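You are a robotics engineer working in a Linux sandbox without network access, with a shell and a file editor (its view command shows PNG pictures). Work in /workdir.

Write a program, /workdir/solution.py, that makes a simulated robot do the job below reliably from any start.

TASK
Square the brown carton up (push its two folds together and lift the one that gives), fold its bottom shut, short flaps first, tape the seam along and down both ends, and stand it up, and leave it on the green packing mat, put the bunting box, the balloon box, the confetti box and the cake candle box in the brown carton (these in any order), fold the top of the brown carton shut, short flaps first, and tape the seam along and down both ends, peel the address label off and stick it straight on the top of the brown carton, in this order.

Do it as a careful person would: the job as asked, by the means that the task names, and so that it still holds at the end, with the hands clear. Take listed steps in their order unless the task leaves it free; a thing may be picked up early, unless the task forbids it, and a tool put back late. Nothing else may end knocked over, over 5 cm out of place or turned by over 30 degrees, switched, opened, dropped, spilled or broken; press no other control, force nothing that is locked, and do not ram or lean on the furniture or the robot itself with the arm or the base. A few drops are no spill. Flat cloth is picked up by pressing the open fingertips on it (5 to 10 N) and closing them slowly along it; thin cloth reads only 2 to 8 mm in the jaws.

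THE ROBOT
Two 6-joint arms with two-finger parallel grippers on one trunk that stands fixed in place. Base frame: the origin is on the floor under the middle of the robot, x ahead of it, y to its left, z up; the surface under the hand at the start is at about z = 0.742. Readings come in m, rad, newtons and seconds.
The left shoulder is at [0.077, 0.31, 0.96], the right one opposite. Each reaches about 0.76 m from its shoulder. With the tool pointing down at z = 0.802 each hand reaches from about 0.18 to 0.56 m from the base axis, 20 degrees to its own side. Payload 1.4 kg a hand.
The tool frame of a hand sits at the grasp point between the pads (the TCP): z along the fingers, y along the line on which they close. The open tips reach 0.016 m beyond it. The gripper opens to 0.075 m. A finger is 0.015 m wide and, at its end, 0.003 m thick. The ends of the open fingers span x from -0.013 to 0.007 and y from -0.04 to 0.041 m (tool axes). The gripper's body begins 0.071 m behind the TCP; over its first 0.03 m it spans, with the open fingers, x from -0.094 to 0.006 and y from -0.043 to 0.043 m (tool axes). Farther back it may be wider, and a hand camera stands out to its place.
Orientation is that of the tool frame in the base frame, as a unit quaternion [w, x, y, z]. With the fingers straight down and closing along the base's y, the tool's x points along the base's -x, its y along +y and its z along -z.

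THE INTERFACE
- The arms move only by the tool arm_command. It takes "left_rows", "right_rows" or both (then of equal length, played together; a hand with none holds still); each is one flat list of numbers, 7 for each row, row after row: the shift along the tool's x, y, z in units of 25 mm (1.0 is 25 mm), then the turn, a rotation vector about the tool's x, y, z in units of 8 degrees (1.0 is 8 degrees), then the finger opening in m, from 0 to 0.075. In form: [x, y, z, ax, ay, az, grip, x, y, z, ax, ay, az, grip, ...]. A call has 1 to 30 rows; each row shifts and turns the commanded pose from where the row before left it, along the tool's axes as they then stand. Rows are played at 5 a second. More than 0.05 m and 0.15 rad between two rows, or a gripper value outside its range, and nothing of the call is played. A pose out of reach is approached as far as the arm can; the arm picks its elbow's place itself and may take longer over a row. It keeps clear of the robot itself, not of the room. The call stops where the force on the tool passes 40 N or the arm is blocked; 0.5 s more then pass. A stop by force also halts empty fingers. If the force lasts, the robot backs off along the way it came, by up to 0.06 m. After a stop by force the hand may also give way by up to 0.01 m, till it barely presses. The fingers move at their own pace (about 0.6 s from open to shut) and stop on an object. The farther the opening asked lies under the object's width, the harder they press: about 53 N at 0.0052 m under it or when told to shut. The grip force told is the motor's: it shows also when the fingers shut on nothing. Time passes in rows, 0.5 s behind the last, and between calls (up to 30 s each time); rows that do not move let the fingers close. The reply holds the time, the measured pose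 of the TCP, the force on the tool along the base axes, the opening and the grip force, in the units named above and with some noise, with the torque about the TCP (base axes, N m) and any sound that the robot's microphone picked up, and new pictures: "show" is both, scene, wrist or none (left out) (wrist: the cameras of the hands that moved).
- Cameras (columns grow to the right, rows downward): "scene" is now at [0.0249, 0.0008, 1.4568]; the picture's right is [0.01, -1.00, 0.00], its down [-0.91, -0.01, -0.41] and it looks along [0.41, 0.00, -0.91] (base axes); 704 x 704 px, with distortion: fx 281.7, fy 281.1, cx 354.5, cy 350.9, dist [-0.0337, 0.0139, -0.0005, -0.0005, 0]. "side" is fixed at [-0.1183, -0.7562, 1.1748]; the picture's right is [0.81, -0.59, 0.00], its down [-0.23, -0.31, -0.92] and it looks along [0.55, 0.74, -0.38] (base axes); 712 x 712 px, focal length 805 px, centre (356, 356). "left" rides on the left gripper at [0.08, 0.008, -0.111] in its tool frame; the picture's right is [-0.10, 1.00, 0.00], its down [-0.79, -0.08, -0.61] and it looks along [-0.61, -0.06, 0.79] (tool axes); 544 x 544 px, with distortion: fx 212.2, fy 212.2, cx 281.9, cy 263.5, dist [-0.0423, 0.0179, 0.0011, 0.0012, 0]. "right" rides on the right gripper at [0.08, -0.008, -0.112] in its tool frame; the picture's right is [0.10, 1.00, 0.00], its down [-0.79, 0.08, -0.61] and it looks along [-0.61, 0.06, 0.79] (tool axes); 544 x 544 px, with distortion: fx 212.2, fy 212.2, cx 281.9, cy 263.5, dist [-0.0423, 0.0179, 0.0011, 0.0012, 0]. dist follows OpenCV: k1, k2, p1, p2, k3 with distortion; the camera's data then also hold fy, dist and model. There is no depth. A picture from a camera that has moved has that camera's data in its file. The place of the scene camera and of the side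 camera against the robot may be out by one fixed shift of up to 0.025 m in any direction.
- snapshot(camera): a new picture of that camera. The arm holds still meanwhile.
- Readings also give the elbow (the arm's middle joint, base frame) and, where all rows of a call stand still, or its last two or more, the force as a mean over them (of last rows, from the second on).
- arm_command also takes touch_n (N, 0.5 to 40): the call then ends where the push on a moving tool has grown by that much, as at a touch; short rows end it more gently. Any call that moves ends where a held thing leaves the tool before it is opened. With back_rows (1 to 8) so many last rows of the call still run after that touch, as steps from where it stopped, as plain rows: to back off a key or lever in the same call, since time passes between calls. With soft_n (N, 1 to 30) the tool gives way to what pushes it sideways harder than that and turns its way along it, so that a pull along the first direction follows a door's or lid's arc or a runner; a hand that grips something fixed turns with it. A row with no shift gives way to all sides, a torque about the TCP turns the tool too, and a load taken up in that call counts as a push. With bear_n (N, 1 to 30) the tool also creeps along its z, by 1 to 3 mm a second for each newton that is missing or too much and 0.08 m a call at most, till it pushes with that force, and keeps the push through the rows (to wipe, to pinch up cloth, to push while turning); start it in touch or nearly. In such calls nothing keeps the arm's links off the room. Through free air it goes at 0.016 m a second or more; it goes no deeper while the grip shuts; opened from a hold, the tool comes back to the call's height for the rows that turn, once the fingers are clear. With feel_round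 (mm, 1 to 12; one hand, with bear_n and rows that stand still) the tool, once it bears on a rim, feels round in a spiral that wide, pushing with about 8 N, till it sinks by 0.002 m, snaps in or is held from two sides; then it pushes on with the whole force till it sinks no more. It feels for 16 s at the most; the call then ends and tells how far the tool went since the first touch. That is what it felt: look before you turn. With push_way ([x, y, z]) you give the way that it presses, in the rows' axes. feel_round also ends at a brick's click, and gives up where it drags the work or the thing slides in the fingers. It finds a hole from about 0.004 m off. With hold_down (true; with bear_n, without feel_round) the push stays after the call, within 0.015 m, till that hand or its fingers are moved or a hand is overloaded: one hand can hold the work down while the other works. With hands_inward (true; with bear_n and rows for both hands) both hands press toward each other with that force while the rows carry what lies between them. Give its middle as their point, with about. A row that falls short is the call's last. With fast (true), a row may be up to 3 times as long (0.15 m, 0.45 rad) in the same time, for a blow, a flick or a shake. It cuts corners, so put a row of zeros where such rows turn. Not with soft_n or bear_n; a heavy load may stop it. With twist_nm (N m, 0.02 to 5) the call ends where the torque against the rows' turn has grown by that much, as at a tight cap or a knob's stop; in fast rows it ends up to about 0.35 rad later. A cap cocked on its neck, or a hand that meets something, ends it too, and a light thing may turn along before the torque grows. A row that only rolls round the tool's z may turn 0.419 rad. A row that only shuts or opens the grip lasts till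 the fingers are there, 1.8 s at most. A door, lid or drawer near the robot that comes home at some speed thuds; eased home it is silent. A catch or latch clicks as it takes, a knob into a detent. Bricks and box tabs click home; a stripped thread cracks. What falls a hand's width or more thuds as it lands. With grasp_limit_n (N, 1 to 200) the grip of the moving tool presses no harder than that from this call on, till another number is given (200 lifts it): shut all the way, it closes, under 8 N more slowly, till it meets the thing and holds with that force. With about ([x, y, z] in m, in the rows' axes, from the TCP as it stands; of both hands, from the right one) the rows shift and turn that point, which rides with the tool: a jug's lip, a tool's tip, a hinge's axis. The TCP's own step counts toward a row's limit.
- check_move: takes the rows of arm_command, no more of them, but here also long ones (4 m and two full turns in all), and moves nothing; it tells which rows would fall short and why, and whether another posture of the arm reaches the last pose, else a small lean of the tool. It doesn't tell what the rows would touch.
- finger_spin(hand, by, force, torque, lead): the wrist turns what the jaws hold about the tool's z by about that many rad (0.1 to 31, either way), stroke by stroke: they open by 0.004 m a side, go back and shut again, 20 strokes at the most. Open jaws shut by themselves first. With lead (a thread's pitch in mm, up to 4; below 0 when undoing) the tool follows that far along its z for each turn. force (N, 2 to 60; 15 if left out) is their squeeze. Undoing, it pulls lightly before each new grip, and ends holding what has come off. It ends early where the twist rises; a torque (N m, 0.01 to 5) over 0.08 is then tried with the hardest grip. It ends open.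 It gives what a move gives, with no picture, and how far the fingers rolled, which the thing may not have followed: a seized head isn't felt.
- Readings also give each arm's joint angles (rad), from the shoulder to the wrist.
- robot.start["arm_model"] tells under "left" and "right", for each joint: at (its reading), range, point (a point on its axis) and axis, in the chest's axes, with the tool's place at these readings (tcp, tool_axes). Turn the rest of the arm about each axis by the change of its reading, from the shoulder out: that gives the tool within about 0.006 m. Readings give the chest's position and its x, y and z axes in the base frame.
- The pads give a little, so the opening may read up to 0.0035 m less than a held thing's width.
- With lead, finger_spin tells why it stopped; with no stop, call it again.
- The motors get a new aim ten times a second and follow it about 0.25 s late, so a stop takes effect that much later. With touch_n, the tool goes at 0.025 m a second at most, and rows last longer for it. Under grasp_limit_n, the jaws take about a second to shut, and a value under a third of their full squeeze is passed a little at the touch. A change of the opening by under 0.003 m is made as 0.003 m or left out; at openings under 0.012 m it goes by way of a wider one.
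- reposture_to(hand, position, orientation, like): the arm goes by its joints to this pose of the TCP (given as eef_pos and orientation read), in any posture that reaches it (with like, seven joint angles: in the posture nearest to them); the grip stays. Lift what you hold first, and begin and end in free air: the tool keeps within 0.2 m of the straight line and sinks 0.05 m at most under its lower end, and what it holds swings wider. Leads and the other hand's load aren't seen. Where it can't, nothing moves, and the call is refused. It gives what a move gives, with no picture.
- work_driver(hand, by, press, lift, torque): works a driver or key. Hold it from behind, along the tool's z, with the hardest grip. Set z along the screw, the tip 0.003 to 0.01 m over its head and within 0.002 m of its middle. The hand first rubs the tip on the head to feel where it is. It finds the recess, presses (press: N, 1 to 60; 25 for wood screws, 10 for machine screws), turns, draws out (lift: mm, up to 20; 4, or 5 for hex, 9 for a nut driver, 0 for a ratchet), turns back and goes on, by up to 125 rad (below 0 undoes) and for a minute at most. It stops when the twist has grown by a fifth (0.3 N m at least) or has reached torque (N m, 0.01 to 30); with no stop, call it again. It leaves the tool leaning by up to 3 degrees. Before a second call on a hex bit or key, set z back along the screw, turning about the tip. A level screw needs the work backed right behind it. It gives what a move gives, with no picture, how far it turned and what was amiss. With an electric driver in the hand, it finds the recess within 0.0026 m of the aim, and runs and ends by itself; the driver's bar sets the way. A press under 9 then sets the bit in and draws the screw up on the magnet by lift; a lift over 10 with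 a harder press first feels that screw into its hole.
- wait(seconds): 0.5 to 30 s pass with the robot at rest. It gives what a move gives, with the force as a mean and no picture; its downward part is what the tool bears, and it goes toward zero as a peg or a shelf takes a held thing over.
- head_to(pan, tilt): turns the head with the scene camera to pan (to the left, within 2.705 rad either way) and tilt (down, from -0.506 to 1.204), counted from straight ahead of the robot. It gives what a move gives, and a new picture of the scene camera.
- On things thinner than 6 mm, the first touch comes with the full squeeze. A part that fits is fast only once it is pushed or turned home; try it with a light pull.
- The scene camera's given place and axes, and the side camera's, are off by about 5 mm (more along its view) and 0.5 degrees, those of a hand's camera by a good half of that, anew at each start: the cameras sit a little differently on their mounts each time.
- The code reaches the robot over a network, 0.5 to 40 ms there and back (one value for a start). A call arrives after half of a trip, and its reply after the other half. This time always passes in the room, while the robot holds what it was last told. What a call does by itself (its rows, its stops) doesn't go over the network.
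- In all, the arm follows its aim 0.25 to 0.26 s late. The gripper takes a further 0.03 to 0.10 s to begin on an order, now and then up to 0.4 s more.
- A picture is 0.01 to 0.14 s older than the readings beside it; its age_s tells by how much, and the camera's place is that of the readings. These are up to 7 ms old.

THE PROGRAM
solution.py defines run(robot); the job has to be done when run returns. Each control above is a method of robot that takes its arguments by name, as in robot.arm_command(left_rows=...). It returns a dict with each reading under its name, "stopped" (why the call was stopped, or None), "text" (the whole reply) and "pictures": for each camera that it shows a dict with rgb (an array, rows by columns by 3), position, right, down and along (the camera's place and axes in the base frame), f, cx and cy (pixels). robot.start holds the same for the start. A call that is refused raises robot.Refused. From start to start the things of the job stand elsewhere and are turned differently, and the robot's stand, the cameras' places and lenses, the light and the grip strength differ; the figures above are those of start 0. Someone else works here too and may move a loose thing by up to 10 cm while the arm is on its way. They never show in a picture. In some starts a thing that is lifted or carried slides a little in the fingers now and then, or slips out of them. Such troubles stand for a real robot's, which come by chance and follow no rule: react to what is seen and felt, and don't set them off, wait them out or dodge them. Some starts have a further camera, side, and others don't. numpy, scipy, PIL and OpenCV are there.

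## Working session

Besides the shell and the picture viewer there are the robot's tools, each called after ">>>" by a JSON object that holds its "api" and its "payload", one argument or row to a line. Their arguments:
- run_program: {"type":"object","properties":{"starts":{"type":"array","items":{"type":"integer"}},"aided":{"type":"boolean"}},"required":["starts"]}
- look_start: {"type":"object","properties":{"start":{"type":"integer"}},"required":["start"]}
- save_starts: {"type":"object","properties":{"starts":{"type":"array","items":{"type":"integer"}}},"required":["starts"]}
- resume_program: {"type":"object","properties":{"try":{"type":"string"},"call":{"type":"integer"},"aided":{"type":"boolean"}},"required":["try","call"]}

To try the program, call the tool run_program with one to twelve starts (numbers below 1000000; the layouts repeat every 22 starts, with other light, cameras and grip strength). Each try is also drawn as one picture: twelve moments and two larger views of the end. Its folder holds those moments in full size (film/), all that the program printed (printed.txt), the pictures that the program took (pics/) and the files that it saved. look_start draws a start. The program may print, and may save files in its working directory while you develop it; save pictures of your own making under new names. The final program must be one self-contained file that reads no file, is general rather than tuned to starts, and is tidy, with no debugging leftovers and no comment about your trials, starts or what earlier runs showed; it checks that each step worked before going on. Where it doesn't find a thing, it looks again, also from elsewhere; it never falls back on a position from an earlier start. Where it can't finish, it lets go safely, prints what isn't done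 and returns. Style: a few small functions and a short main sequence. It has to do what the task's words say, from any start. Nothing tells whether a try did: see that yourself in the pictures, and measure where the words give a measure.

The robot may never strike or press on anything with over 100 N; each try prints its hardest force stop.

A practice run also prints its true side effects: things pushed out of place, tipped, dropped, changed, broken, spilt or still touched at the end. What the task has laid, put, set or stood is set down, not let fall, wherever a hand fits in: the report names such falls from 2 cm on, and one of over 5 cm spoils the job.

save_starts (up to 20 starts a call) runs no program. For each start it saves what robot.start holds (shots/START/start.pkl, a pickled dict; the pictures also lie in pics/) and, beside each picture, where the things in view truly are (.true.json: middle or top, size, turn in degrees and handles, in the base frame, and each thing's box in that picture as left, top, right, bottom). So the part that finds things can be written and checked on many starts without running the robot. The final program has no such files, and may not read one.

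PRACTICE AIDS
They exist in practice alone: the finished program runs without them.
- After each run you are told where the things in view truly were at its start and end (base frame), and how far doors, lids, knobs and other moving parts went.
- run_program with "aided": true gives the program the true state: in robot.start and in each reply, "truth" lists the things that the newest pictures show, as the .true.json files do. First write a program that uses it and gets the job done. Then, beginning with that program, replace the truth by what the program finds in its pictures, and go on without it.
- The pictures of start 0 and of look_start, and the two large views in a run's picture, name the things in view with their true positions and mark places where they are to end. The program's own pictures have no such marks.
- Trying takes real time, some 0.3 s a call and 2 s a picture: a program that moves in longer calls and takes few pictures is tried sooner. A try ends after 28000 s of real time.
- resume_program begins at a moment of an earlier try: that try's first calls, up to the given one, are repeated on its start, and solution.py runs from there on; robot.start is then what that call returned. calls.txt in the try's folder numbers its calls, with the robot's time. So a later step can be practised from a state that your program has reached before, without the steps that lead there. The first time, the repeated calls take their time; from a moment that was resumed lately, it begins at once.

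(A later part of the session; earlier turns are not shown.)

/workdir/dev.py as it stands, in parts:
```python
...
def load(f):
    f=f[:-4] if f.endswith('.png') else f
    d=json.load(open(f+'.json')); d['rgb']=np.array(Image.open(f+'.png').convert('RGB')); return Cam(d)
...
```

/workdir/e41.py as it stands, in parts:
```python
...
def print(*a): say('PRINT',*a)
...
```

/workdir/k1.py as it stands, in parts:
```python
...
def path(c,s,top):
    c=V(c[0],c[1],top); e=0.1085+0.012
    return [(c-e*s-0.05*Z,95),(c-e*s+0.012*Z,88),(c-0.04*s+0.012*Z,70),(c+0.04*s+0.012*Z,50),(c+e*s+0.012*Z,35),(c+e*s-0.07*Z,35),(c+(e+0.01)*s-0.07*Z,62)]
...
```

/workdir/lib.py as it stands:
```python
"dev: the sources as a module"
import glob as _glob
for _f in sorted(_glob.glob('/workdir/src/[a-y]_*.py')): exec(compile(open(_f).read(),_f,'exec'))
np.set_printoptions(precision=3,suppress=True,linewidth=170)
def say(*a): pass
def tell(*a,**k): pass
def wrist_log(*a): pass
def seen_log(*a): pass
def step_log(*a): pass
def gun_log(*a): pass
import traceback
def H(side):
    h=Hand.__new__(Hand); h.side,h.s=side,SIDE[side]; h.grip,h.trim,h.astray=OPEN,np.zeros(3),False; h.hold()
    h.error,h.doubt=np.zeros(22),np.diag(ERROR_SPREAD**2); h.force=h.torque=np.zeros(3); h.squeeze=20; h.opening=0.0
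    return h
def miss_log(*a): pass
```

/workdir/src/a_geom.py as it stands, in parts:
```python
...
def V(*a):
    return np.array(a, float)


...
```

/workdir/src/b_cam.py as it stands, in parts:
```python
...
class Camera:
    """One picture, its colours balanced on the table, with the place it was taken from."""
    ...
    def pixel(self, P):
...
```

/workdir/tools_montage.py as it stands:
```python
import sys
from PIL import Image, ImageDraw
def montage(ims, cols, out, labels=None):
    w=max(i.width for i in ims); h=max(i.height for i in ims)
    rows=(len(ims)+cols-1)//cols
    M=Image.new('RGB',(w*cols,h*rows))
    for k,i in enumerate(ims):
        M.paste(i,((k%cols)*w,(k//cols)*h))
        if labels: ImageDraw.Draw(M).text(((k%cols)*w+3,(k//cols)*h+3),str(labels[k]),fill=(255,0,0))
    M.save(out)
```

>>> {"api": "run_program", "payload": {
  "starts": [83,84,85,86,87,88,89,90,91,92,93,94]
}}

```text
start 83: the program ran to its end; ended at 1424 s after 591 calls; force stops 0; side effects: none; picture: runs/112_start83/film.png
truly, at the start (base frame, m): brown carton middle [0.545, 0.187, 0.744], turned -90.0 degrees; green packing mat top [0.485, 0.1, 0.742], turned -90.0 degrees; bunting box middle [0.423, 0.453, 0.755], turned 89.0 degrees; brown carton inside top [0.501, 0.187, 0.82], turned -90.0 degrees; balloon box middle [0.364, -0.168, 0.758], turned -145.0 degrees; confetti box middle [0.395, -0.278, 0.757], turned 14.0 degrees; cake candle box middle [0.375, 0.36, 0.751], turned -85.0 degrees; address label middle [0.605, 0.421, 0.816], turned -100.0 degrees; brown carton left bottom flap middle [0.46, 0.217, 0.75], turned to 0.0 degrees (shut 90.0, open 0.0); brown carton front bottom flap middle [0.457, 0.186, 0.744], turned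 to 0.0 degrees (shut 90.0, open 0.0); brown carton back bottom flap middle [0.458, 0.037, 0.753], turned to 0.0 degrees (shut 90.0, open 0.0); brown carton right bottom flap middle [0.462, 0.006, 0.746], turned to -0.0 degrees (shut 90.0, open 0.0); brown carton left wall middle [0.545, 0.217, 0.75], turned to 2.0 degrees (shut 90.0, open 0.0); brown carton back wall middle [0.547, 0.037, 0.753], turned to 178.0 degrees (shut 90.0, open 0.0); label feeder middle [0.631, 0.416, 0.777], turned -100.0 degrees; brown carton left top flap middle [0.63, 0.218, 0.75], turned to 0.0 degrees (shut 90.0, open 0.0)
truly, at the end (base frame, m): brown carton middle [0.544, 0.021, 0.794], turned -77.0 degrees; green packing mat top [0.485, 0.1, 0.742], turned -90.0 degrees; bunting box middle [0.454, -0.05, 0.764], turned 13.0 degrees; brown carton inside top [0.469, 0.003, 0.75], turned -77.0 degrees; balloon box middle [0.497, 0.062, 0.767], turned 13.0 degrees; confetti box middle [0.432, 0.05, 0.767], turned -167.0 degrees; cake candle box middle [0.525, -0.041, 0.76], turned -165.0 degrees; address label middle [0.437, -0.011, 0.847], turned -166.0 degrees
truly, parts that move: brown carton left bottom flap turns from 90 (shut) to 0 (open) degrees: 0 at the start, 0 to 131.2 on the way, 89.7 at the end; brown carton front bottom flap turns from 90 (shut) to 0 (open) degrees: 0 at the start, -2.3 to 90.3 on the way, 90 at the end; brown carton back bottom flap turns from 90 (shut) to 0 (open) degrees: 0 at the start, -67.9 to 90.3 on the way, 90 at the end; brown carton right bottom flap turns from 90 (shut) to 0 (open) degrees: -0 at the start, -0 to 124.2 on the way, 89.7 at the end; brown carton left wall turns from 90 (shut) to 0 (open) degrees: 2 at the start, 2 to 87.8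 on the way, 87.4 at the end; brown carton back wall turns from 90 (shut) to 0 (open) degrees: 178 at the start, 45 to 178 on the way, 92.6 at the end; brown carton left top flap turns from 90 (shut) to 0 (open) degrees: 0 at the start, -0.2 to 130.8 on the way, 90 at the end; brown carton front top flap turns from 90 (shut) to 0 (open) degrees: 0 at the start, -39.5 to 90.3 on the way, 90.2 at the end
a move was stopped: looking again

start 84: the program ran to its end; ended at 1192 s after 525 calls; force stops 0; side effects: none; picture: runs/112_start84/film.png
truly, at the start (base frame, m): brown carton middle [0.413, -0.004, 0.744], turned -1.0 degrees; green packing mat top [0.435, 0.0, 0.742], turned -90.0 degrees; bunting box middle [0.44, 0.448, 0.755], turned 96.0 degrees; brown carton inside top [0.413, -0.048, 0.82], turned -1.0 degrees; balloon box middle [0.337, -0.312, 0.758], turned 85.0 degrees; confetti box middle [0.335, -0.422, 0.757], turned -65.0 degrees; cake candle box middle [0.357, 0.327, 0.751], turned 117.0 degrees; address label middle [0.568, 0.35, 0.816], turned -94.0 degrees; brown carton left bottom flap middle [0.382, -0.088, 0.75], turned to 0.0 degrees (shut 90.0, open 0.0); brown carton left wall middle [0.383, -0.003, 0.75], turned to 2.0 degrees (shut 90.0, open 0.0); brown carton front bottom flap middle [0.412, -0.093, 0.744], turned to 0.0 degrees (shut 90.0, open 0.0); brown carton left top flap middle [0.384, 0.082, 0.75], turned to 0.0 degrees (shut 90.0, open 0.0); brown carton front top flap middle [0.415, 0.085, 0.744], turned to 0.0 degrees (shut 90.0, open 0.0); label feeder middle [0.594, 0.349, 0.777], turned -94.0 degrees; brown carton back bottom flap middle [0.562, -0.094, 0.753], turned to 0.0 degrees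 (shut 90.0, open 0.0); brown carton back wall middle [0.563, -0.006, 0.753], turned to 178.0 degrees (shut 90.0, open 0.0)
truly, at the end (base frame, m): brown carton middle [0.537, -0.036, 0.794], turned -77.0 degrees; green packing mat top [0.435, 0.0, 0.742], turned -90.0 degrees; bunting box middle [0.446, -0.108, 0.764], turned 15.0 degrees; brown carton inside top [0.462, -0.054, 0.75], turned -77.0 degrees; balloon box middle [0.493, 0.006, 0.767], turned -168.0 degrees; confetti box middle [0.423, -0.003, 0.767], turned 12.0 degrees; cake candle box middle [0.51, -0.093, 0.76], turned 16.0 degrees; address label middle [0.429, -0.067, 0.847], turned -167.0 degrees
truly, parts that move: brown carton left bottom flap turns from 90 (shut) to 0 (open) degrees: 0 at the start, 0 to 129 on the way, 89.7 at the end; brown carton left wall turns from 90 (shut) to 0 (open) degrees: 2 at the start, 2 to 135 on the way, 87.7 at the end; brown carton front bottom flap turns from 90 (shut) to 0 (open) degrees: 0 at the start, -1.5 to 90.3 on the way, 90 at the end; brown carton left top flap turns from 90 (shut) to 0 (open) degrees: 0 at the start, -0.2 to 129.2 on the way, 90 at the end; brown carton front top flap turns from 90 (shut) to 0 (open) degrees: 0 at the start, -40.3 to 90.3 on the way, 90.2 at the end; brown carton back bottom flap turns from 90 (shut) to 0 (open) degrees: 0 at the start, -63.7 to 90.3 on the way, 90 at the end; brown carton back wall turns from 90 (shut) to 0 (open) degrees: 178 at the start, 45 to 178 on the way, 92.3 at the end; brown carton back top flap turns from 90 (shut) to 0 (open) degrees: 0 at the start, -32.6 to 90.3 on the way, 90.3 at the end

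start 85: the program ran to its end; ended at 1318 s after 560 calls; force stops 0; side effects: none; picture: runs/112_start85/film.png
truly, at the start (base frame, m): brown carton middle [0.428, -0.014, 0.744], turned -46.0 degrees; green packing mat top [0.435, -0.05, 0.742], turned -90.0 degrees; bunting box middle [0.416, 0.255, 0.755], turned 160.0 degrees; brown carton inside top [0.396, -0.045, 0.82], turned -46.0 degrees; balloon box middle [0.318, -0.299, 0.759], turned 32.0 degrees; confetti box middle [0.347, -0.484, 0.757], turned 10.0 degrees; cake candle box middle [0.31, 0.316, 0.751], turned -127.0 degrees; address label middle [0.581, 0.296, 0.816], turned -109.0 degrees; brown carton back bottom flap middle [0.467, -0.184, 0.753], turned to 0.0 degrees (shut 90.0, open 0.0); brown carton front bottom flap middle [0.364, -0.076, 0.744], turned to 0.0 degrees (shut 90.0, open 0.0); brown carton left wall middle [0.407, 0.008, 0.75], turned to 2.0 degrees (shut 90.0, open 0.0); brown carton left bottom flap middle [0.346, -0.051, 0.75], turned to 0.0 degrees (shut 90.0, open 0.0); brown carton left top flap middle [0.469, 0.066, 0.75], turned to 0.0 degrees (shut 90.0, open 0.0); brown carton back wall middle [0.532, -0.123, 0.753], turned to 178.0 degrees (shut 90.0, open 0.0); brown carton front top flap middle [0.492, 0.047, 0.744], turned to 0.0 degrees (shut 90.0, open 0.0); brown carton back top flap middle [0.596, -0.061, 0.753], turned to 0.0 degrees (shut 90.0, open 0.0)
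truly, at the end (base frame, m): brown carton middle [0.556, -0.034, 0.794], turned -77.0 degrees; green packing mat top [0.435, -0.05, 0.742], turned -90.0 degrees; bunting box middle [0.467, -0.107, 0.764], turned -164.0 degrees; brown carton inside top [0.481, -0.051, 0.75], turned -77.0 degrees; balloon box middle [0.51, 0.006, 0.767], turned -168.0 degrees; confetti box middle [0.441, -0.002, 0.767], turned -167.0 degrees; cake candle box middle [0.534, -0.093, 0.76], turned -162.0 degrees; address label middle [0.45, -0.061, 0.847], turned -167.0 degrees; red tape gun middle [0.556, -0.455, 0.769], turned 17.0 degrees
truly, parts that move: brown carton back bottom flap turns from 90 (shut) to 0 (open) degrees: 0 at the start, -68.2 to 90.3 on the way, 90 at the end; brown carton front bottom flap turns from 90 (shut) to 0 (open) degrees: 0 at the start, -1.5 to 90.3 on the way, 90 at the end; brown carton left wall turns from 90 (shut) to 0 (open) degrees: 2 at the start, 2 to 135 on the way, 87.4 at the end; brown carton left bottom flap turns from 90 (shut) to 0 (open) degrees: 0 at the start, 0 to 129.9 on the way, 89.7 at the end; brown carton left top flap turns from 90 (shut) to 0 (open) degrees: 0 at the start, 0 to 132 on the way, 90 at the end; brown carton back wall turns from 90 (shut) to 0 (open) degrees: 178 at the start, 45 to 178 on the way, 92.6 at the end; brown carton front top flap turns from 90 (shut) to 0 (open) degrees: 0 at the start, -39.5 to 90.3 on the way, 90.2 at the end; brown carton back top flap turns from 90 (shut) to 0 (open) degrees: 0 at the start, -32.4 to 90.4 on the way, 90.3 at the end

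start 86: the program ran to its end; ended at 1152 s after 508 calls; force stops 0; side effects: none; picture: runs/112_start86/film.png
truly, at the start (base frame, m): brown carton middle [0.5, 0.034, 0.744], turned -100.0 degrees; green packing mat top [0.485, 0.0, 0.742], turned -90.0 degrees; bunting box middle [0.458, 0.395, 0.755], turned 149.0 degrees; brown carton inside top [0.456, 0.042, 0.82], turned -100.0 degrees; balloon box middle [0.328, -0.268, 0.758], turned 11.0 degrees; confetti box middle [0.378, -0.389, 0.757], turned -134.0 degrees; cake candle box middle [0.347, 0.3, 0.751], turned -82.0 degrees; address label middle [0.576, 0.301, 0.816], turned -88.0 degrees; brown carton back bottom flap middle [0.385, -0.098, 0.753], turned to 0.0 degrees (shut 90.0, open 0.0); brown carton back wall middle [0.473, -0.114, 0.753], turned to 178.0 degrees (shut 90.0, open 0.0); brown carton front bottom flap middle [0.412, 0.05, 0.744], turned to 0.0 degrees (shut 90.0, open 0.0); brown carton left bottom flap middle [0.422, 0.079, 0.75], turned to 0.0 degrees (shut 90.0, open 0.0); brown carton back top flap middle [0.56, -0.13, 0.753], turned to 0.0 degrees (shut 90.0, open 0.0); brown carton left wall middle [0.505, 0.063, 0.75], turned to 2.0 degrees (shut 90.0, open 0.0); brown carton front top flap middle [0.587, 0.018, 0.744], turned to 0.0 degrees (shut 90.0, open 0.0); brown carton left top flap middle [0.589, 0.048, 0.75], turned to 0.0 degrees (shut 90.0, open 0.0)
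truly, at the end (base frame, m): brown carton middle [0.544, -0.028, 0.794], turned -74.0 degrees; green packing mat top [0.485, 0.0, 0.742], turned -90.0 degrees; bunting box middle [0.457, -0.104, 0.764], turned 18.0 degrees; brown carton inside top [0.47, -0.049, 0.75], turned -74.0 degrees; balloon box middle [0.495, 0.013, 0.767], turned -164.0 degrees; confetti box middle [0.431, -0.009, 0.767], turned 16.0 degrees; cake candle box middle [0.523, -0.094, 0.76], turned -162.0 degrees; address label middle [0.436, -0.065, 0.847], turned -167.0 degrees
truly, parts that move: brown carton back bottom flap turns from 90 (shut) to 0 (open) degrees: 0 at the start, -73.3 to 90.3 on the way, 90 at the end; brown carton back wall turns from 90 (shut) to 0 (open) degrees: 178 at the start, 45 to 178 on the way, 92.6 at the end; brown carton front bottom flap turns from 90 (shut) to 0 (open) degrees: 0 at the start, 0 to 90.3 on the way, 90 at the end; brown carton left bottom flap turns from 90 (shut) to 0 (open) degrees: 0 at the start, 0 to 130.4 on the way, 89.7 at the end; brown carton back top flap turns from 90 (shut) to 0 (open) degrees: 0 at the start, -32.4 to 90.4 on the way, 90.3 at the end; brown carton left wall turns from 90 (shut) to 0 (open) degrees: 2 at the start, 2 to 135 on the way, 87.4 at the end; brown carton front top flap turns from 90 (shut) to 0 (open) degrees: 0 at the start, -39.9 to 90.3 on the way, 90.2 at the end; brown carton left top flap turns from 90 (shut) to 0 (open) degrees: 0 at the start, 0 to 130.1 on the way, 90 at the end

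start 87: the program ran to its end; ended at 1211 s after 527 calls; force stops 0; side effects: none; picture: runs/112_start87/film.png
truly, at the start (base frame, m): brown carton middle [0.435, 0.126, 0.744], turned -69.0 degrees; green packing mat top [0.485, 0.05, 0.742], turned -90.0 degrees; bunting box middle [0.424, 0.372, 0.755], turned -150.0 degrees; brown carton inside top [0.393, 0.11, 0.82], turned -69.0 degrees; balloon box middle [0.39, -0.248, 0.758], turned 7.0 degrees; confetti box middle [0.38, -0.388, 0.757], turned 83.0 degrees; cake candle box middle [0.528, 0.408, 0.751], turned -172.0 degrees; address label middle [0.631, 0.358, 0.816], turned -123.0 degrees; brown carton back bottom flap middle [0.407, -0.046, 0.753], turned to 0.0 degrees (shut 90.0, open 0.0); brown carton front bottom flap middle [0.352, 0.094, 0.744], turned to 0.0 degrees (shut 90.0, open 0.0); brown carton left bottom flap middle [0.345, 0.123, 0.75], turned to 0.0 degrees (shut 90.0, open 0.0); brown carton left wall middle [0.424, 0.154, 0.75], turned to 2.0 degrees (shut 90.0, open 0.0); brown carton back wall middle [0.49, -0.013, 0.753], turned to 178.0 degrees (shut 90.0, open 0.0); brown carton left top flap middle [0.503, 0.186, 0.75], turned to 0.0 degrees (shut 90.0, open 0.0); brown carton front top flap middle [0.517, 0.159, 0.744], turned to 0.0 degrees (shut 90.0, open 0.0); brown carton back top flap middle [0.572, 0.019, 0.753], turned to 0.0 degrees (shut 90.0, open 0.0)
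truly, at the end (base frame, m): brown carton middle [0.544, -0.023, 0.794], turned -76.0 degrees; green packing mat top [0.485, 0.05, 0.742], turned -90.0 degrees; bunting box middle [0.456, -0.093, 0.764], turned -165.0 degrees; brown carton inside top [0.469, -0.041, 0.75], turned -76.0 degrees; balloon box middle [0.497, 0.017, 0.767], turned -167.0 degrees; confetti box middle [0.43, 0.01, 0.767], turned -166.0 degrees; cake candle box middle [0.526, -0.083, 0.76], turned -163.0 degrees; address label middle [0.436, -0.05, 0.847], turned -164.0 degrees
truly, parts that move: brown carton back bottom flap turns from 90 (shut) to 0 (open) degrees: 0 at the start, -68.5 to 90.3 on the way, 90 at the end; brown carton front bottom flap turns from 90 (shut) to 0 (open) degrees: 0 at the start, -1.3 to 90.3 on the way, 90 at the end; brown carton left bottom flap turns from 90 (shut) to 0 (open) degrees: 0 at the start, 0 to 132.2 on the way, 89.7 at the end; brown carton left wall turns from 90 (shut) to 0 (open) degrees: 2 at the start, 2 to 135 on the way, 87.4 at the end; brown carton back wall turns from 90 (shut) to 0 (open) degrees: 178 at the start, 45 to 178 on the way, 92.6 at the end; brown carton left top flap turns from 90 (shut) to 0 (open) degrees: 0 at the start, -0.1 to 133.2 on the way, 89.9 at the end; brown carton front top flap turns from 90 (shut) to 0 (open) degrees: 0 at the start, -36.9 to 90.3 on the way, 90.2 at the end; brown carton back top flap turns from 90 (shut) to 0 (open) degrees: 0 at the start, -32.3 to 90.3 on the way, 90.2 at the end

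start 88: the program ran to its end; ended at 1196 s after 516 calls; force stops 0; side effects: none; picture: runs/112_start88/film.png
truly, at the start (base frame, m): brown carton middle [0.422, -0.05, 0.744], turned -65.0 degrees; green packing mat top [0.435, -0.05, 0.742], turned -90.0 degrees; bunting box middle [0.388, 0.4, 0.755], turned 133.0 degrees; brown carton inside top [0.382, -0.069, 0.82], turned -65.0 degrees; balloon box middle [0.3, -0.303, 0.759], turned 137.0 degrees; confetti box middle [0.323, -0.421, 0.757], turned 43.0 degrees; cake candle box middle [0.39, 0.204, 0.751], turned -85.0 degrees; address label middle [0.647, 0.21, 0.816], turned -52.0 degrees; brown carton left bottom flap middle [0.333, -0.059, 0.75], turned to 0.0 degrees (shut 90.0, open 0.0); brown carton front bottom flap middle [0.342, -0.087, 0.744], turned to 0.0 degrees (shut 90.0, open 0.0); brown carton back bottom flap middle [0.405, -0.223, 0.753], turned to 0.0 degrees (shut 90.0, open 0.0); brown carton left wall middle [0.41, -0.023, 0.75], turned to 2.0 degrees (shut 90.0, open 0.0); brown carton right bottom flap middle [0.421, -0.249, 0.746], turned to -0.0 degrees (shut 90.0, open 0.0); brown carton back wall middle [0.486, -0.186, 0.753], turned to 178.0 degrees (shut 90.0, open 0.0); brown carton right wall middle [0.498, -0.213, 0.746], turned to 2.0 degrees (shut 90.0, open 0.0); brown carton left top flap middle [0.487, 0.013, 0.75], turned to 0.0 degrees (shut 90.0, open 0.0)
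truly, at the end (base frame, m): green packing mat top [0.435, -0.05, 0.742], turned -90.0 degrees; bunting box middle [0.455, -0.099, 0.764], turned 15.0 degrees; brown carton inside top [0.47, -0.049, 0.75], turned -75.0 degrees; balloon box middle [0.495, 0.011, 0.767], turned -166.0 degrees; confetti box middle [0.429, -0.004, 0.767], turned -166.0 degrees; address label middle [0.437, -0.062, 0.847], turned -165.0 degrees; red tape gun middle [0.539, -0.44, 0.769], turned -7.0 degrees
truly, parts that move: brown carton left bottom flap turns from 90 (shut) to 0 (open) degrees: 0 at the start, 0 to 134.3 on the way, 89.7 at the end; brown carton front bottom flap turns from 90 (shut) to 0 (open) degrees: 0 at the start, -1.5 to 90.3 on the way, 90 at the end; brown carton back bottom flap turns from 90 (shut) to 0 (open) degrees: 0 at the start, -68.9 to 90.3 on the way, 90 at the end; brown carton left wall turns from 90 (shut) to 0 (open) degrees: 2 at the start, 2 to 87.5 on the way, 87.4 at the end; brown carton right bottom flap turns from 90 (shut) to 0 (open) degrees: -0 at the start, -0 to 127.4 on the way, 89.7 at the end; brown carton back wall turns from 90 (shut) to 0 (open) degrees: 178 at the start, 45 to 178 on the way, 92.6 at the end; brown carton right wall turns from 90 (shut) to 0 (open) degrees: 2 at the start, 2 to 135 on the way, 87.4 at the end; brown carton left top flap turns from 90 (shut) to 0 (open) degrees: 0 at the start, -0.1 to 132.5 on the way, 90 at the end

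start 89: the program ran to its end; ended at 1284 s after 580 calls; force stops 0; side effects: none; picture: runs/112_start89/film.png
truly, at the start (base frame, m): brown carton middle [0.467, 0.039, 0.744], turned -58.0 degrees; green packing mat top [0.485, 0.0, 0.742], turned -90.0 degrees; bunting box middle [0.349, 0.441, 0.755], turned -11.0 degrees; brown carton inside top [0.429, 0.015, 0.82], turned -58.0 degrees; balloon box middle [0.385, -0.303, 0.758], turned 75.0 degrees; confetti box middle [0.4, -0.411, 0.757], turned 112.0 degrees; cake candle box middle [0.435, 0.297, 0.751], turned -22.0 degrees; address label middle [0.622, 0.313, 0.816], turned -90.0 degrees; brown carton left bottom flap middle [0.379, 0.019, 0.75], turned to 0.0 degrees (shut 90.0, open 0.0); brown carton front bottom flap middle [0.392, -0.008, 0.744], turned to 0.0 degrees (shut 90.0, open 0.0); brown carton back bottom flap middle [0.471, -0.135, 0.753], turned to 0.0 degrees (shut 90.0, open 0.0); brown carton left wall middle [0.451, 0.064, 0.75], turned to 2.0 degrees (shut 90.0, open 0.0); brown carton right bottom flap middle [0.49, -0.159, 0.746], turned to -0.0 degrees (shut 90.0, open 0.0); brown carton back wall middle [0.546, -0.088, 0.753], turned to 178.0 degrees (shut 90.0, open 0.0); brown carton left top flap middle [0.523, 0.109, 0.75], turned to 0.0 degrees (shut 90.0, open 0.0); brown carton front top flap middle [0.542, 0.086, 0.744], turned to 0.0 degrees (shut 90.0, open 0.0)
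truly, at the end (base frame, m): green packing mat top [0.485, 0.0, 0.742], turned -90.0 degrees; bunting box middle [0.458, -0.099, 0.764], turned -164.0 degrees; brown carton inside top [0.471, -0.046, 0.75], turned -75.0 degrees; balloon box middle [0.496, 0.015, 0.767], turned -168.0 degrees; confetti box middle [0.429, 0.004, 0.767], turned -167.0 degrees; address label middle [0.443, -0.056, 0.847], turned -166.0 degrees
truly, parts that move: brown carton left bottom flap turns from 90 (shut) to 0 (open) degrees: 0 at the start, 0 to 133.6 on the way, 89.7 at the end; brown carton front bottom flap turns from 90 (shut) to 0 (open) degrees: 0 at the start, -1.5 to 90.3 on the way, 90 at the end; brown carton back bottom flap turns from 90 (shut) to 0 (open) degrees: 0 at the start, -65.4 to 90.3 on the way, 90 at the end; brown carton left wall turns from 90 (shut) to 0 (open) degrees: 2 at the start, 2 to 135 on the way, 87.4 at the end; brown carton right bottom flap turns from 90 (shut) to 0 (open) degrees: -0 at the start, -0 to 126.9 on the way, 89.7 at the end; brown carton back wall turns from 90 (shut) to 0 (open) degrees: 178 at the start, 45 to 178 on the way, 92.6 at the end; brown carton left top flap turns from 90 (shut) to 0 (open) degrees: 0 at the start, -0.2 to 128.4 on the way, 90 at the end; brown carton front top flap turns from 90 (shut) to 0 (open) degrees: 0 at the start, -38.7 to 90.3 on the way, 90.2 at the end
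a move was stopped: looking again

start 90: the program ran to its end; ended at 1234 s after 533 calls; force stops 0; side effects: none; picture: runs/112_start90/film.png
truly, at the start (base frame, m): brown carton middle [0.522, 0.045, 0.744], turned -110.0 degrees; green packing mat top [0.485, 0.0, 0.742], turned -90.0 degrees; bunting box middle [0.385, 0.276, 0.755], turned -79.0 degrees; brown carton inside top [0.48, 0.061, 0.82], turned -110.0 degrees; balloon box middle [0.341, -0.3, 0.758], turned 180.0 degrees; confetti box middle [0.34, -0.44, 0.757], turned 169.0 degrees; cake candle box middle [0.539, 0.306, 0.751], turned 71.0 degrees; address label middle [0.678, 0.318, 0.816], turned -56.0 degrees; brown carton back bottom flap middle [0.386, -0.065, 0.753], turned to 0.0 degrees (shut 90.0, open 0.0); brown carton back wall middle [0.469, -0.096, 0.753], turned to 178.0 degrees (shut 90.0, open 0.0); brown carton front bottom flap middle [0.438, 0.076, 0.744], turned to 0.0 degrees (shut 90.0, open 0.0); brown carton left bottom flap middle [0.452, 0.103, 0.75], turned to 0.0 degrees (shut 90.0, open 0.0); brown carton back top flap middle [0.553, -0.126, 0.753], turned to 0.0 degrees (shut 90.0, open 0.0); brown carton left wall middle [0.532, 0.073, 0.75], turned to 2.0 degrees (shut 90.0, open 0.0); brown carton front top flap middle [0.605, 0.014, 0.744], turned to 0.0 degrees (shut 90.0, open 0.0); brown carton left top flap middle [0.612, 0.044, 0.75], turned to 0.0 degrees (shut 90.0, open 0.0)
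truly, at the end (base frame, m): brown carton middle [0.541, -0.031, 0.794], turned -75.0 degrees; green packing mat top [0.485, 0.0, 0.742], turned -90.0 degrees; bunting box middle [0.453, -0.099, 0.764], turned -164.0 degrees; brown carton inside top [0.467, -0.051, 0.75], turned -75.0 degrees; balloon box middle [0.491, 0.013, 0.767], turned 15.0 degrees; confetti box middle [0.426, -0.004, 0.767], turned 15.0 degrees; cake candle box middle [0.523, -0.093, 0.76], turned 15.0 degrees; address label middle [0.433, -0.067, 0.847], turned -165.0 degrees
truly, parts that move: brown carton back bottom flap turns from 90 (shut) to 0 (open) degrees: 0 at the start, -64.5 to 90.3 on the way, 90 at the end; brown carton back wall turns from 90 (shut) to 0 (open) degrees: 178 at the start, 45 to 178 on the way, 92.1 at the end; brown carton front bottom flap turns from 90 (shut) to 0 (open) degrees: 0 at the start, -3.1 to 90.3 on the way, 90 at the end; brown carton left bottom flap turns from 90 (shut) to 0 (open) degrees: 0 at the start, 0 to 130.9 on the way, 89.7 at the end; brown carton back top flap turns from 90 (shut) to 0 (open) degrees: 0 at the start, -32.8 to 90.4 on the way, 90.3 at the end; brown carton left wall turns from 90 (shut) to 0 (open) degrees: 2 at the start, 2 to 88.3 on the way, 87.9 at the end; brown carton front top flap turns from 90 (shut) to 0 (open) degrees: 0 at the start, -41.4 to 90.3 on the way, 90.2 at the end; brown carton left top flap turns from 90 (shut) to 0 (open) degrees: 0 at the start, -0.2 to 129.4 on the way, 90 at the end

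start 91: the program ran to its end; ended at 1249 s after 543 calls; force stops 0; side effects: none; picture: runs/112_start91/film.png
truly, at the start (base frame, m): brown carton middle [0.448, 0.086, 0.744], turned -63.0 degrees; green packing mat top [0.435, 0.1, 0.742], turned -90.0 degrees; bunting box middle [0.426, 0.36, 0.756], turned -153.0 degrees; brown carton inside top [0.408, 0.066, 0.82], turned -63.0 degrees; balloon box middle [0.351, -0.224, 0.758], turned 168.0 degrees; confetti box middle [0.337, -0.373, 0.757], turned -120.0 degrees; cake candle box middle [0.457, 0.517, 0.751], turned -14.0 degrees; address label middle [0.562, 0.404, 0.816], turned -77.0 degrees; brown carton left bottom flap middle [0.358, 0.075, 0.75], turned to 0.0 degrees (shut 90.0, open 0.0); brown carton front bottom flap middle [0.368, 0.046, 0.744], turned to 0.0 degrees (shut 90.0, open 0.0); brown carton back bottom flap middle [0.435, -0.088, 0.753], turned to 0.0 degrees (shut 90.0, open 0.0); brown carton left wall middle [0.434, 0.113, 0.75], turned to 2.0 degrees (shut 90.0, open 0.0); brown carton back wall middle [0.515, -0.048, 0.753], turned to 178.0 degrees (shut 90.0, open 0.0); brown carton left top flap middle [0.51, 0.151, 0.75], turned to 0.0 degrees (shut 90.0, open 0.0); brown carton front top flap middle [0.527, 0.125, 0.744], turned to 0.0 degrees (shut 90.0, open 0.0); brown carton back top flap middle [0.594, -0.009, 0.753], turned to 0.0 degrees (shut 90.0, open 0.0)
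truly, at the end (base frame, m): brown carton middle [0.543, 0.016, 0.794], turned -77.0 degrees; green packing mat top [0.435, 0.1, 0.742], turned -90.0 degrees; bunting box middle [0.454, -0.049, 0.764], turned -167.0 degrees; brown carton inside top [0.469, -0.002, 0.75], turned -77.0 degrees; balloon box middle [0.501, 0.055, 0.767], turned -166.0 degrees; confetti box middle [0.436, 0.044, 0.767], turned 14.0 degrees; cake candle box middle [0.523, -0.046, 0.76], turned -164.0 degrees; address label middle [0.439, -0.01, 0.847], turned -167.0 degrees
truly, parts that move: brown carton left bottom flap turns from 90 (shut) to 0 (open) degrees: 0 at the start, 0 to 134.1 on the way, 89.7 at the end; brown carton front bottom flap turns from 90 (shut) to 0 (open) degrees: 0 at the start, -0.5 to 90.3 on the way, 90 at the end; brown carton back bottom flap turns from 90 (shut) to 0 (open) degrees: 0 at the start, -71.3 to 90.3 on the way, 90 at the end; brown carton left wall turns from 90 (shut) to 0 (open) degrees: 2 at the start, 2 to 88 on the way, 87.4 at the end; brown carton back wall turns from 90 (shut) to 0 (open) degrees: 178 at the start, 45 to 178 on the way, 92.6 at the end; brown carton left top flap turns from 90 (shut) to 0 (open) degrees: 0 at the start, -0.1 to 130.9 on the way, 89.9 at the end; brown carton front top flap turns from 90 (shut) to 0 (open) degrees: 0 at the start, -38.1 to 90.3 on the way, 90.2 at the end; brown carton back top flap turns from 90 (shut) to 0 (open) degrees: 0 at the start, -32.6 to 90.3 on the way, 90.2 at the end

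start 92: the program ran to its end; ended at 1344 s after 593 calls; force stops 0; side effects: none; picture: runs/112_start92/film.png
truly, at the start (base frame, m): brown carton middle [0.532, 0.177, 0.744], turned -97.0 degrees; green packing mat top [0.585, 0.1, 0.742], turned -90.0 degrees; bunting box middle [0.55, 0.484, 0.755], turned 19.0 degrees; brown carton inside top [0.487, 0.183, 0.82], turned -97.0 degrees; balloon box middle [0.475, -0.213, 0.758], turned -8.0 degrees; confetti box middle [0.5, -0.325, 0.757], turned 167.0 degrees; cake candle box middle [0.6, 0.356, 0.751], turned -72.0 degrees; address label middle [0.778, 0.402, 0.816], turned -127.0 degrees; brown carton left bottom flap middle [0.451, 0.218, 0.75], turned to 0.0 degrees (shut 90.0, open 0.0); brown carton front bottom flap middle [0.444, 0.188, 0.744], turned to 0.0 degrees (shut 90.0, open 0.0); brown carton left wall middle [0.535, 0.207, 0.75], turned to 2.0 degrees (shut 90.0, open 0.0); brown carton back bottom flap middle [0.425, 0.04, 0.753], turned to 0.0 degrees (shut 90.0, open 0.0); brown carton right bottom flap middle [0.425, 0.009, 0.746], turned to -0.0 degrees (shut 90.0, open 0.0); brown carton left top flap middle [0.62, 0.197, 0.75], turned to 0.0 degrees (shut 90.0, open 0.0); brown carton back wall middle [0.513, 0.029, 0.753], turned to 178.0 degrees (shut 90.0, open 0.0); brown carton front top flap middle [0.62, 0.166, 0.744], turned to 0.0 degrees (shut 90.0, open 0.0)
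truly, at the end (base frame, m): brown carton middle [0.571, -0.005, 0.794], turned -75.0 degrees; green packing mat top [0.585, 0.1, 0.742], turned -90.0 degrees; bunting box middle [0.485, -0.081, 0.764], turned 13.0 degrees; brown carton inside top [0.496, -0.025, 0.75], turned -75.0 degrees; balloon box middle [0.525, 0.034, 0.767], turned -166.0 degrees; confetti box middle [0.462, 0.023, 0.767], turned -166.0 degrees; cake candle box middle [0.547, -0.073, 0.76], turned -167.0 degrees; address label middle [0.466, -0.042, 0.847], turned -162.0 degrees
truly, parts that move: brown carton left bottom flap turns from 90 (shut) to 0 (open) degrees: 0 at the start, 0 to 128.3 on the way, 89.7 at the end; brown carton front bottom flap turns from 90 (shut) to 0 (open) degrees: 0 at the start, -2.6 to 90.3 on the way, 90 at the end; brown carton left wall turns from 90 (shut) to 0 (open) degrees: 2 at the start, 2 to 87.6 on the way, 87.5 at the end; brown carton back bottom flap turns from 90 (shut) to 0 (open) degrees: 0 at the start, -68.8 to 90.3 on the way, 90 at the end; brown carton right bottom flap turns from 90 (shut) to 0 (open) degrees: -0 at the start, -0.9 to 122.6 on the way, 89.7 at the end; brown carton left top flap turns from 90 (shut) to 0 (open) degrees: 0 at the start, -15.8 to 131 on the way, 89.9 at the end; brown carton back wall turns from 90 (shut) to 0 (open) degrees: 178 at the start, 45 to 178 on the way, 92.5 at the end; brown carton front top flap turns from 90 (shut) to 0 (open) degrees: 0 at the start, -38.6 to 90.3 on the way, 90.2 at the end
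a move was stopped: looking again
a move was stopped: looking again

start 93: the program ran to its end; ended at 1254 s after 544 calls; force stops 0; side effects: none; picture: runs/112_start93/film.png
truly, at the start (base frame, m): brown carton middle [0.453, 0.031, 0.744], turned -68.0 degrees; green packing mat top [0.435, 0.0, 0.742], turned -90.0 degrees; bunting box middle [0.342, 0.328, 0.755], turned 148.0 degrees; brown carton inside top [0.411, 0.015, 0.82], turned -68.0 degrees; balloon box middle [0.311, -0.254, 0.759], turned -169.0 degrees; confetti box middle [0.35, -0.379, 0.757], turned -53.0 degrees; cake candle box middle [0.639, 0.142, 0.751], turned -88.0 degrees; address label middle [0.649, 0.306, 0.816], turned -86.0 degrees; brown carton left wall middle [0.442, 0.059, 0.75], turned to 2.0 degrees (shut 90.0, open 0.0); brown carton left bottom flap middle [0.363, 0.028, 0.75], turned to 0.0 degrees (shut 90.0, open 0.0); brown carton front bottom flap middle [0.37, -0.002, 0.744], turned to 0.0 degrees (shut 90.0, open 0.0); brown carton left top flap middle [0.521, 0.09, 0.75], turned to 0.0 degrees (shut 90.0, open 0.0); brown carton back bottom flap middle [0.426, -0.141, 0.753], turned to 0.0 degrees (shut 90.0, open 0.0); brown carton front top flap middle [0.535, 0.064, 0.744], turned to 0.0 degrees (shut 90.0, open 0.0); brown carton back wall middle [0.508, -0.108, 0.753], turned to 178.0 degrees (shut 90.0, open 0.0); label feeder middle [0.675, 0.307, 0.777], turned -86.0 degrees
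truly, at the end (base frame, m): brown carton middle [0.547, -0.031, 0.794], turned -75.0 degrees; green packing mat top [0.435, 0.0, 0.742], turned -90.0 degrees; bunting box middle [0.458, -0.102, 0.764], turned 15.0 degrees; brown carton inside top [0.473, -0.051, 0.75], turned -75.0 degrees; balloon box middle [0.501, 0.001, 0.767], turned 14.0 degrees; confetti box middle [0.434, -0.004, 0.767], turned 14.0 degrees; cake candle box middle [0.525, -0.095, 0.76], turned -163.0 degrees; address label middle [0.443, -0.062, 0.847], turned -165.0 degrees
truly, parts that move: brown carton left wall turns from 90 (shut) to 0 (open) degrees: 2 at the start, 2 to 135 on the way, 87.4 at the end; brown carton left bottom flap turns from 90 (shut) to 0 (open) degrees: 0 at the start, 0 to 131.2 on the way, 89.7 at the end; brown carton front bottom flap turns from 90 (shut) to 0 (open) degrees: 0 at the start, -1.4 to 90.3 on the way, 90 at the end; brown carton left top flap turns from 90 (shut) to 0 (open) degrees: 0 at the start, 0 to 127.8 on the way, 89.9 at the end; brown carton back bottom flap turns from 90 (shut) to 0 (open) degrees: 0 at the start, -69.3 to 90.3 on the way, 90 at the end; brown carton front top flap turns from 90 (shut) to 0 (open) degrees: 0 at the start, -37.8 to 90.3 on the way, 90.2 at the end; brown carton back wall turns from 90 (shut) to 0 (open) degrees: 178 at the start, 45 to 178 on the way, 92.6 at the end; brown carton back top flap turns from 90 (shut) to 0 (open) degrees: 0 at the start, -32.7 to 90.3 on the way, 90.2 at the end

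start 94: the program ran to its end; ended at 1270 s after 556 calls; force stops 0; side effects: none; picture: runs/112_start94/film.png
truly, at the start (base frame, m): brown carton middle [0.409, -0.059, 0.744], turned -82.0 degrees; green packing mat top [0.485, -0.05, 0.742], turned -90.0 degrees; bunting box middle [0.441, 0.351, 0.755], turned -131.0 degrees; brown carton inside top [0.365, -0.065, 0.82], turned -82.0 degrees; balloon box middle [0.422, -0.376, 0.758], turned -89.0 degrees; confetti box middle [0.402, -0.509, 0.757], turned 64.0 degrees; cake candle box middle [0.455, 0.225, 0.751], turned 33.0 degrees; address label middle [0.56, 0.289, 0.816], turned -100.0 degrees; brown carton front bottom flap middle [0.321, -0.07, 0.744], turned to 0.0 degrees (shut 90.0, open 0.0); brown carton left bottom flap middle [0.321, -0.04, 0.75], turned to 0.0 degrees (shut 90.0, open 0.0); brown carton back bottom flap middle [0.341, -0.219, 0.753], turned to 0.0 degrees (shut 90.0, open 0.0); brown carton left wall middle [0.405, -0.029, 0.75], turned to 2.0 degrees (shut 90.0, open 0.0); brown carton back wall middle [0.429, -0.207, 0.753], turned to 178.0 degrees (shut 90.0, open 0.0); brown carton left top flap middle [0.489, -0.018, 0.75], turned to 0.0 degrees (shut 90.0, open 0.0); brown carton front top flap middle [0.497, -0.047, 0.744], turned to 0.0 degrees (shut 90.0, open 0.0); brown carton back top flap middle [0.517, -0.196, 0.753], turned to 0.0 degrees (shut 90.0, open 0.0)
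truly, at the end (base frame, m): brown carton middle [0.537, -0.035, 0.794], turned -76.0 degrees; green packing mat top [0.485, -0.05, 0.742], turned -90.0 degrees; bunting box middle [0.448, -0.111, 0.764], turned -165.0 degrees; brown carton inside top [0.462, -0.054, 0.75], turned -76.0 degrees; balloon box middle [0.488, -0.002, 0.767], turned 13.0 degrees; confetti box middle [0.424, -0.013, 0.767], turned -168.0 degrees; cake candle box middle [0.518, -0.097, 0.76], turned 17.0 degrees; address label middle [0.43, -0.067, 0.847], turned -166.0 degrees
truly, parts that move: brown carton front bottom flap turns from 90 (shut) to 0 (open) degrees: 0 at the start, -1.5 to 90.3 on the way, 90 at the end; brown carton left bottom flap turns from 90 (shut) to 0 (open) degrees: 0 at the start, 0 to 131.2 on the way, 89.7 at the end; brown carton back bottom flap turns from 90 (shut) to 0 (open) degrees: 0 at the start, -70.1 to 90.3 on the way, 90 at the end; brown carton left wall turns from 90 (shut) to 0 (open) degrees: 2 at the start, 2 to 87.8 on the way, 87.4 at the end; brown carton back wall turns from 90 (shut) to 0 (open) degrees: 178 at the start, 45 to 178 on the way, 92.6 at the end; brown carton left top flap turns from 90 (shut) to 0 (open) degrees: 0 at the start, 0 to 130.1 on the way, 90 at the end; brown carton front top flap turns from 90 (shut) to 0 (open) degrees: 0 at the start, -39.3 to 90.3 on the way, 90.2 at the end; brown carton back top flap turns from 90 (shut) to 0 (open) degrees: 0 at the start, -32.6 to 90.3 on the way, 90.3 at the end
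```

```bash
cd /workdir; ls runs/112_start83 runs/112_start83/film; ls runs/112_start83/pics | wc -l; ls runs/112_start83/pics | tail -12; cat mont.py; for s in 83 89 92; do cat runs/112_start$s/printed.txt; done
```

```text
runs/112_start83:
calls.txt
film
film.png
pics
printed.txt
solution.py

runs/112_start83/film:
00_0s.png
01_124s.png
02_268s.png
03_472s.png
04_676s.png
05_830s.png
06_926s.png
07_1042s.png
08_1200s.png
09_1329s.png
10_1399s.png
11_1424s.png
186
586_scene.json
586_scene.png
587_scene.json
587_scene.png
613_scene.json
613_scene.png
614_scene.json
614_scene.png
618_right.json
618_right.png
630_scene.json
630_scene.png
#!/usr/bin/env python3
"""mont.py out cols size files...  (file may end in @x0,y0,x1,y1)"""
import sys
from PIL import Image, ImageDraw
out,cols,size=sys.argv[1],int(sys.argv[2]),int(sys.argv[3]); ims=[];L=[]
for f in sys.argv[4:]:
    f,_,c=f.partition('@'); i=Image.open(f).convert('RGB')
    if c: i=i.crop(tuple(map(int,c.split(','))))
    ims.append(i.resize((size,int(size*i.height/i.width)),Image.LANCZOS)); L.append(f.split('/')[-1][:-4])
from tools_montage import montage
montage(ims,cols,out,L)
a move was stopped: looking again
a move was stopped: looking again
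a move was stopped: looking again
a move was stopped: looking again
```

View /workdir/runs/112_start92/film.png

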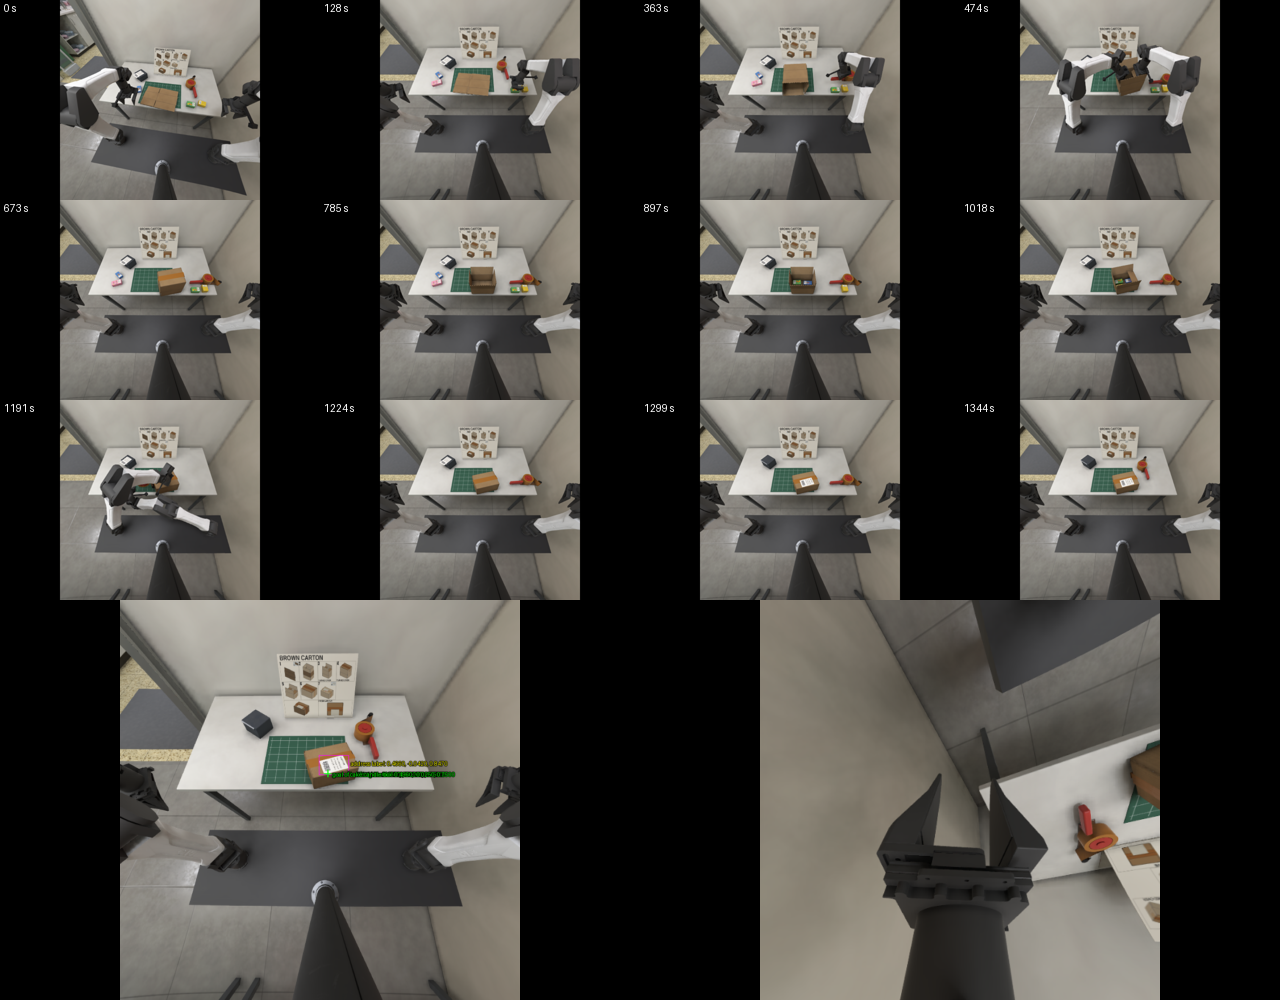

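```bash
cd /workdir && cat > k50.py <<'E'
"dev: crops of the carton in the last scene pictures of tries"
from lib import *
import sys,json,glob,os
from PIL import Image
from tools_montage import montage
def cam_of(f):
    d=json.load(open(f[:-4]+'.json')); d['rgb']=np.array(Image.open(f).convert('RGB')); return Camera(d),d['rgb']
def crop(f,p,half=62,size=372):
    cam,rgb=cam_of(f); u,v=cam.pixel(p).astype(int); return Image.fromarray(rgb).crop((u-half,v-half,u+half,v+half)).resize((size,size),Image.LANCZOS)
if __name__=='__main__':
    ims,L=[],[]
    for run in sorted(glob.glob('runs/%s_start*'%sys.argv[1])):
        fs=sorted(glob.glob(run+'/pics/*_scene.png'),key=lambda f:int(os.path.basename(f).split('_')[0]))
        ims.append(crop(fs[-1],V(0.475,-0.03,0.81))); L.append(run[-7:])
    montage(ims,4,'/tmp/m.png',L)
E
python3 k50.py 112; python3 - <<'E'
from PIL import Image
i=Image.open('/workdir/start0/pics/000_scene.png'); print(i.size); i.crop((150,100,560,400)).resize((1435,1050),Image.LANCZOS).save('/tmp/m2.png')
E
```

```text
(704, 704)
```

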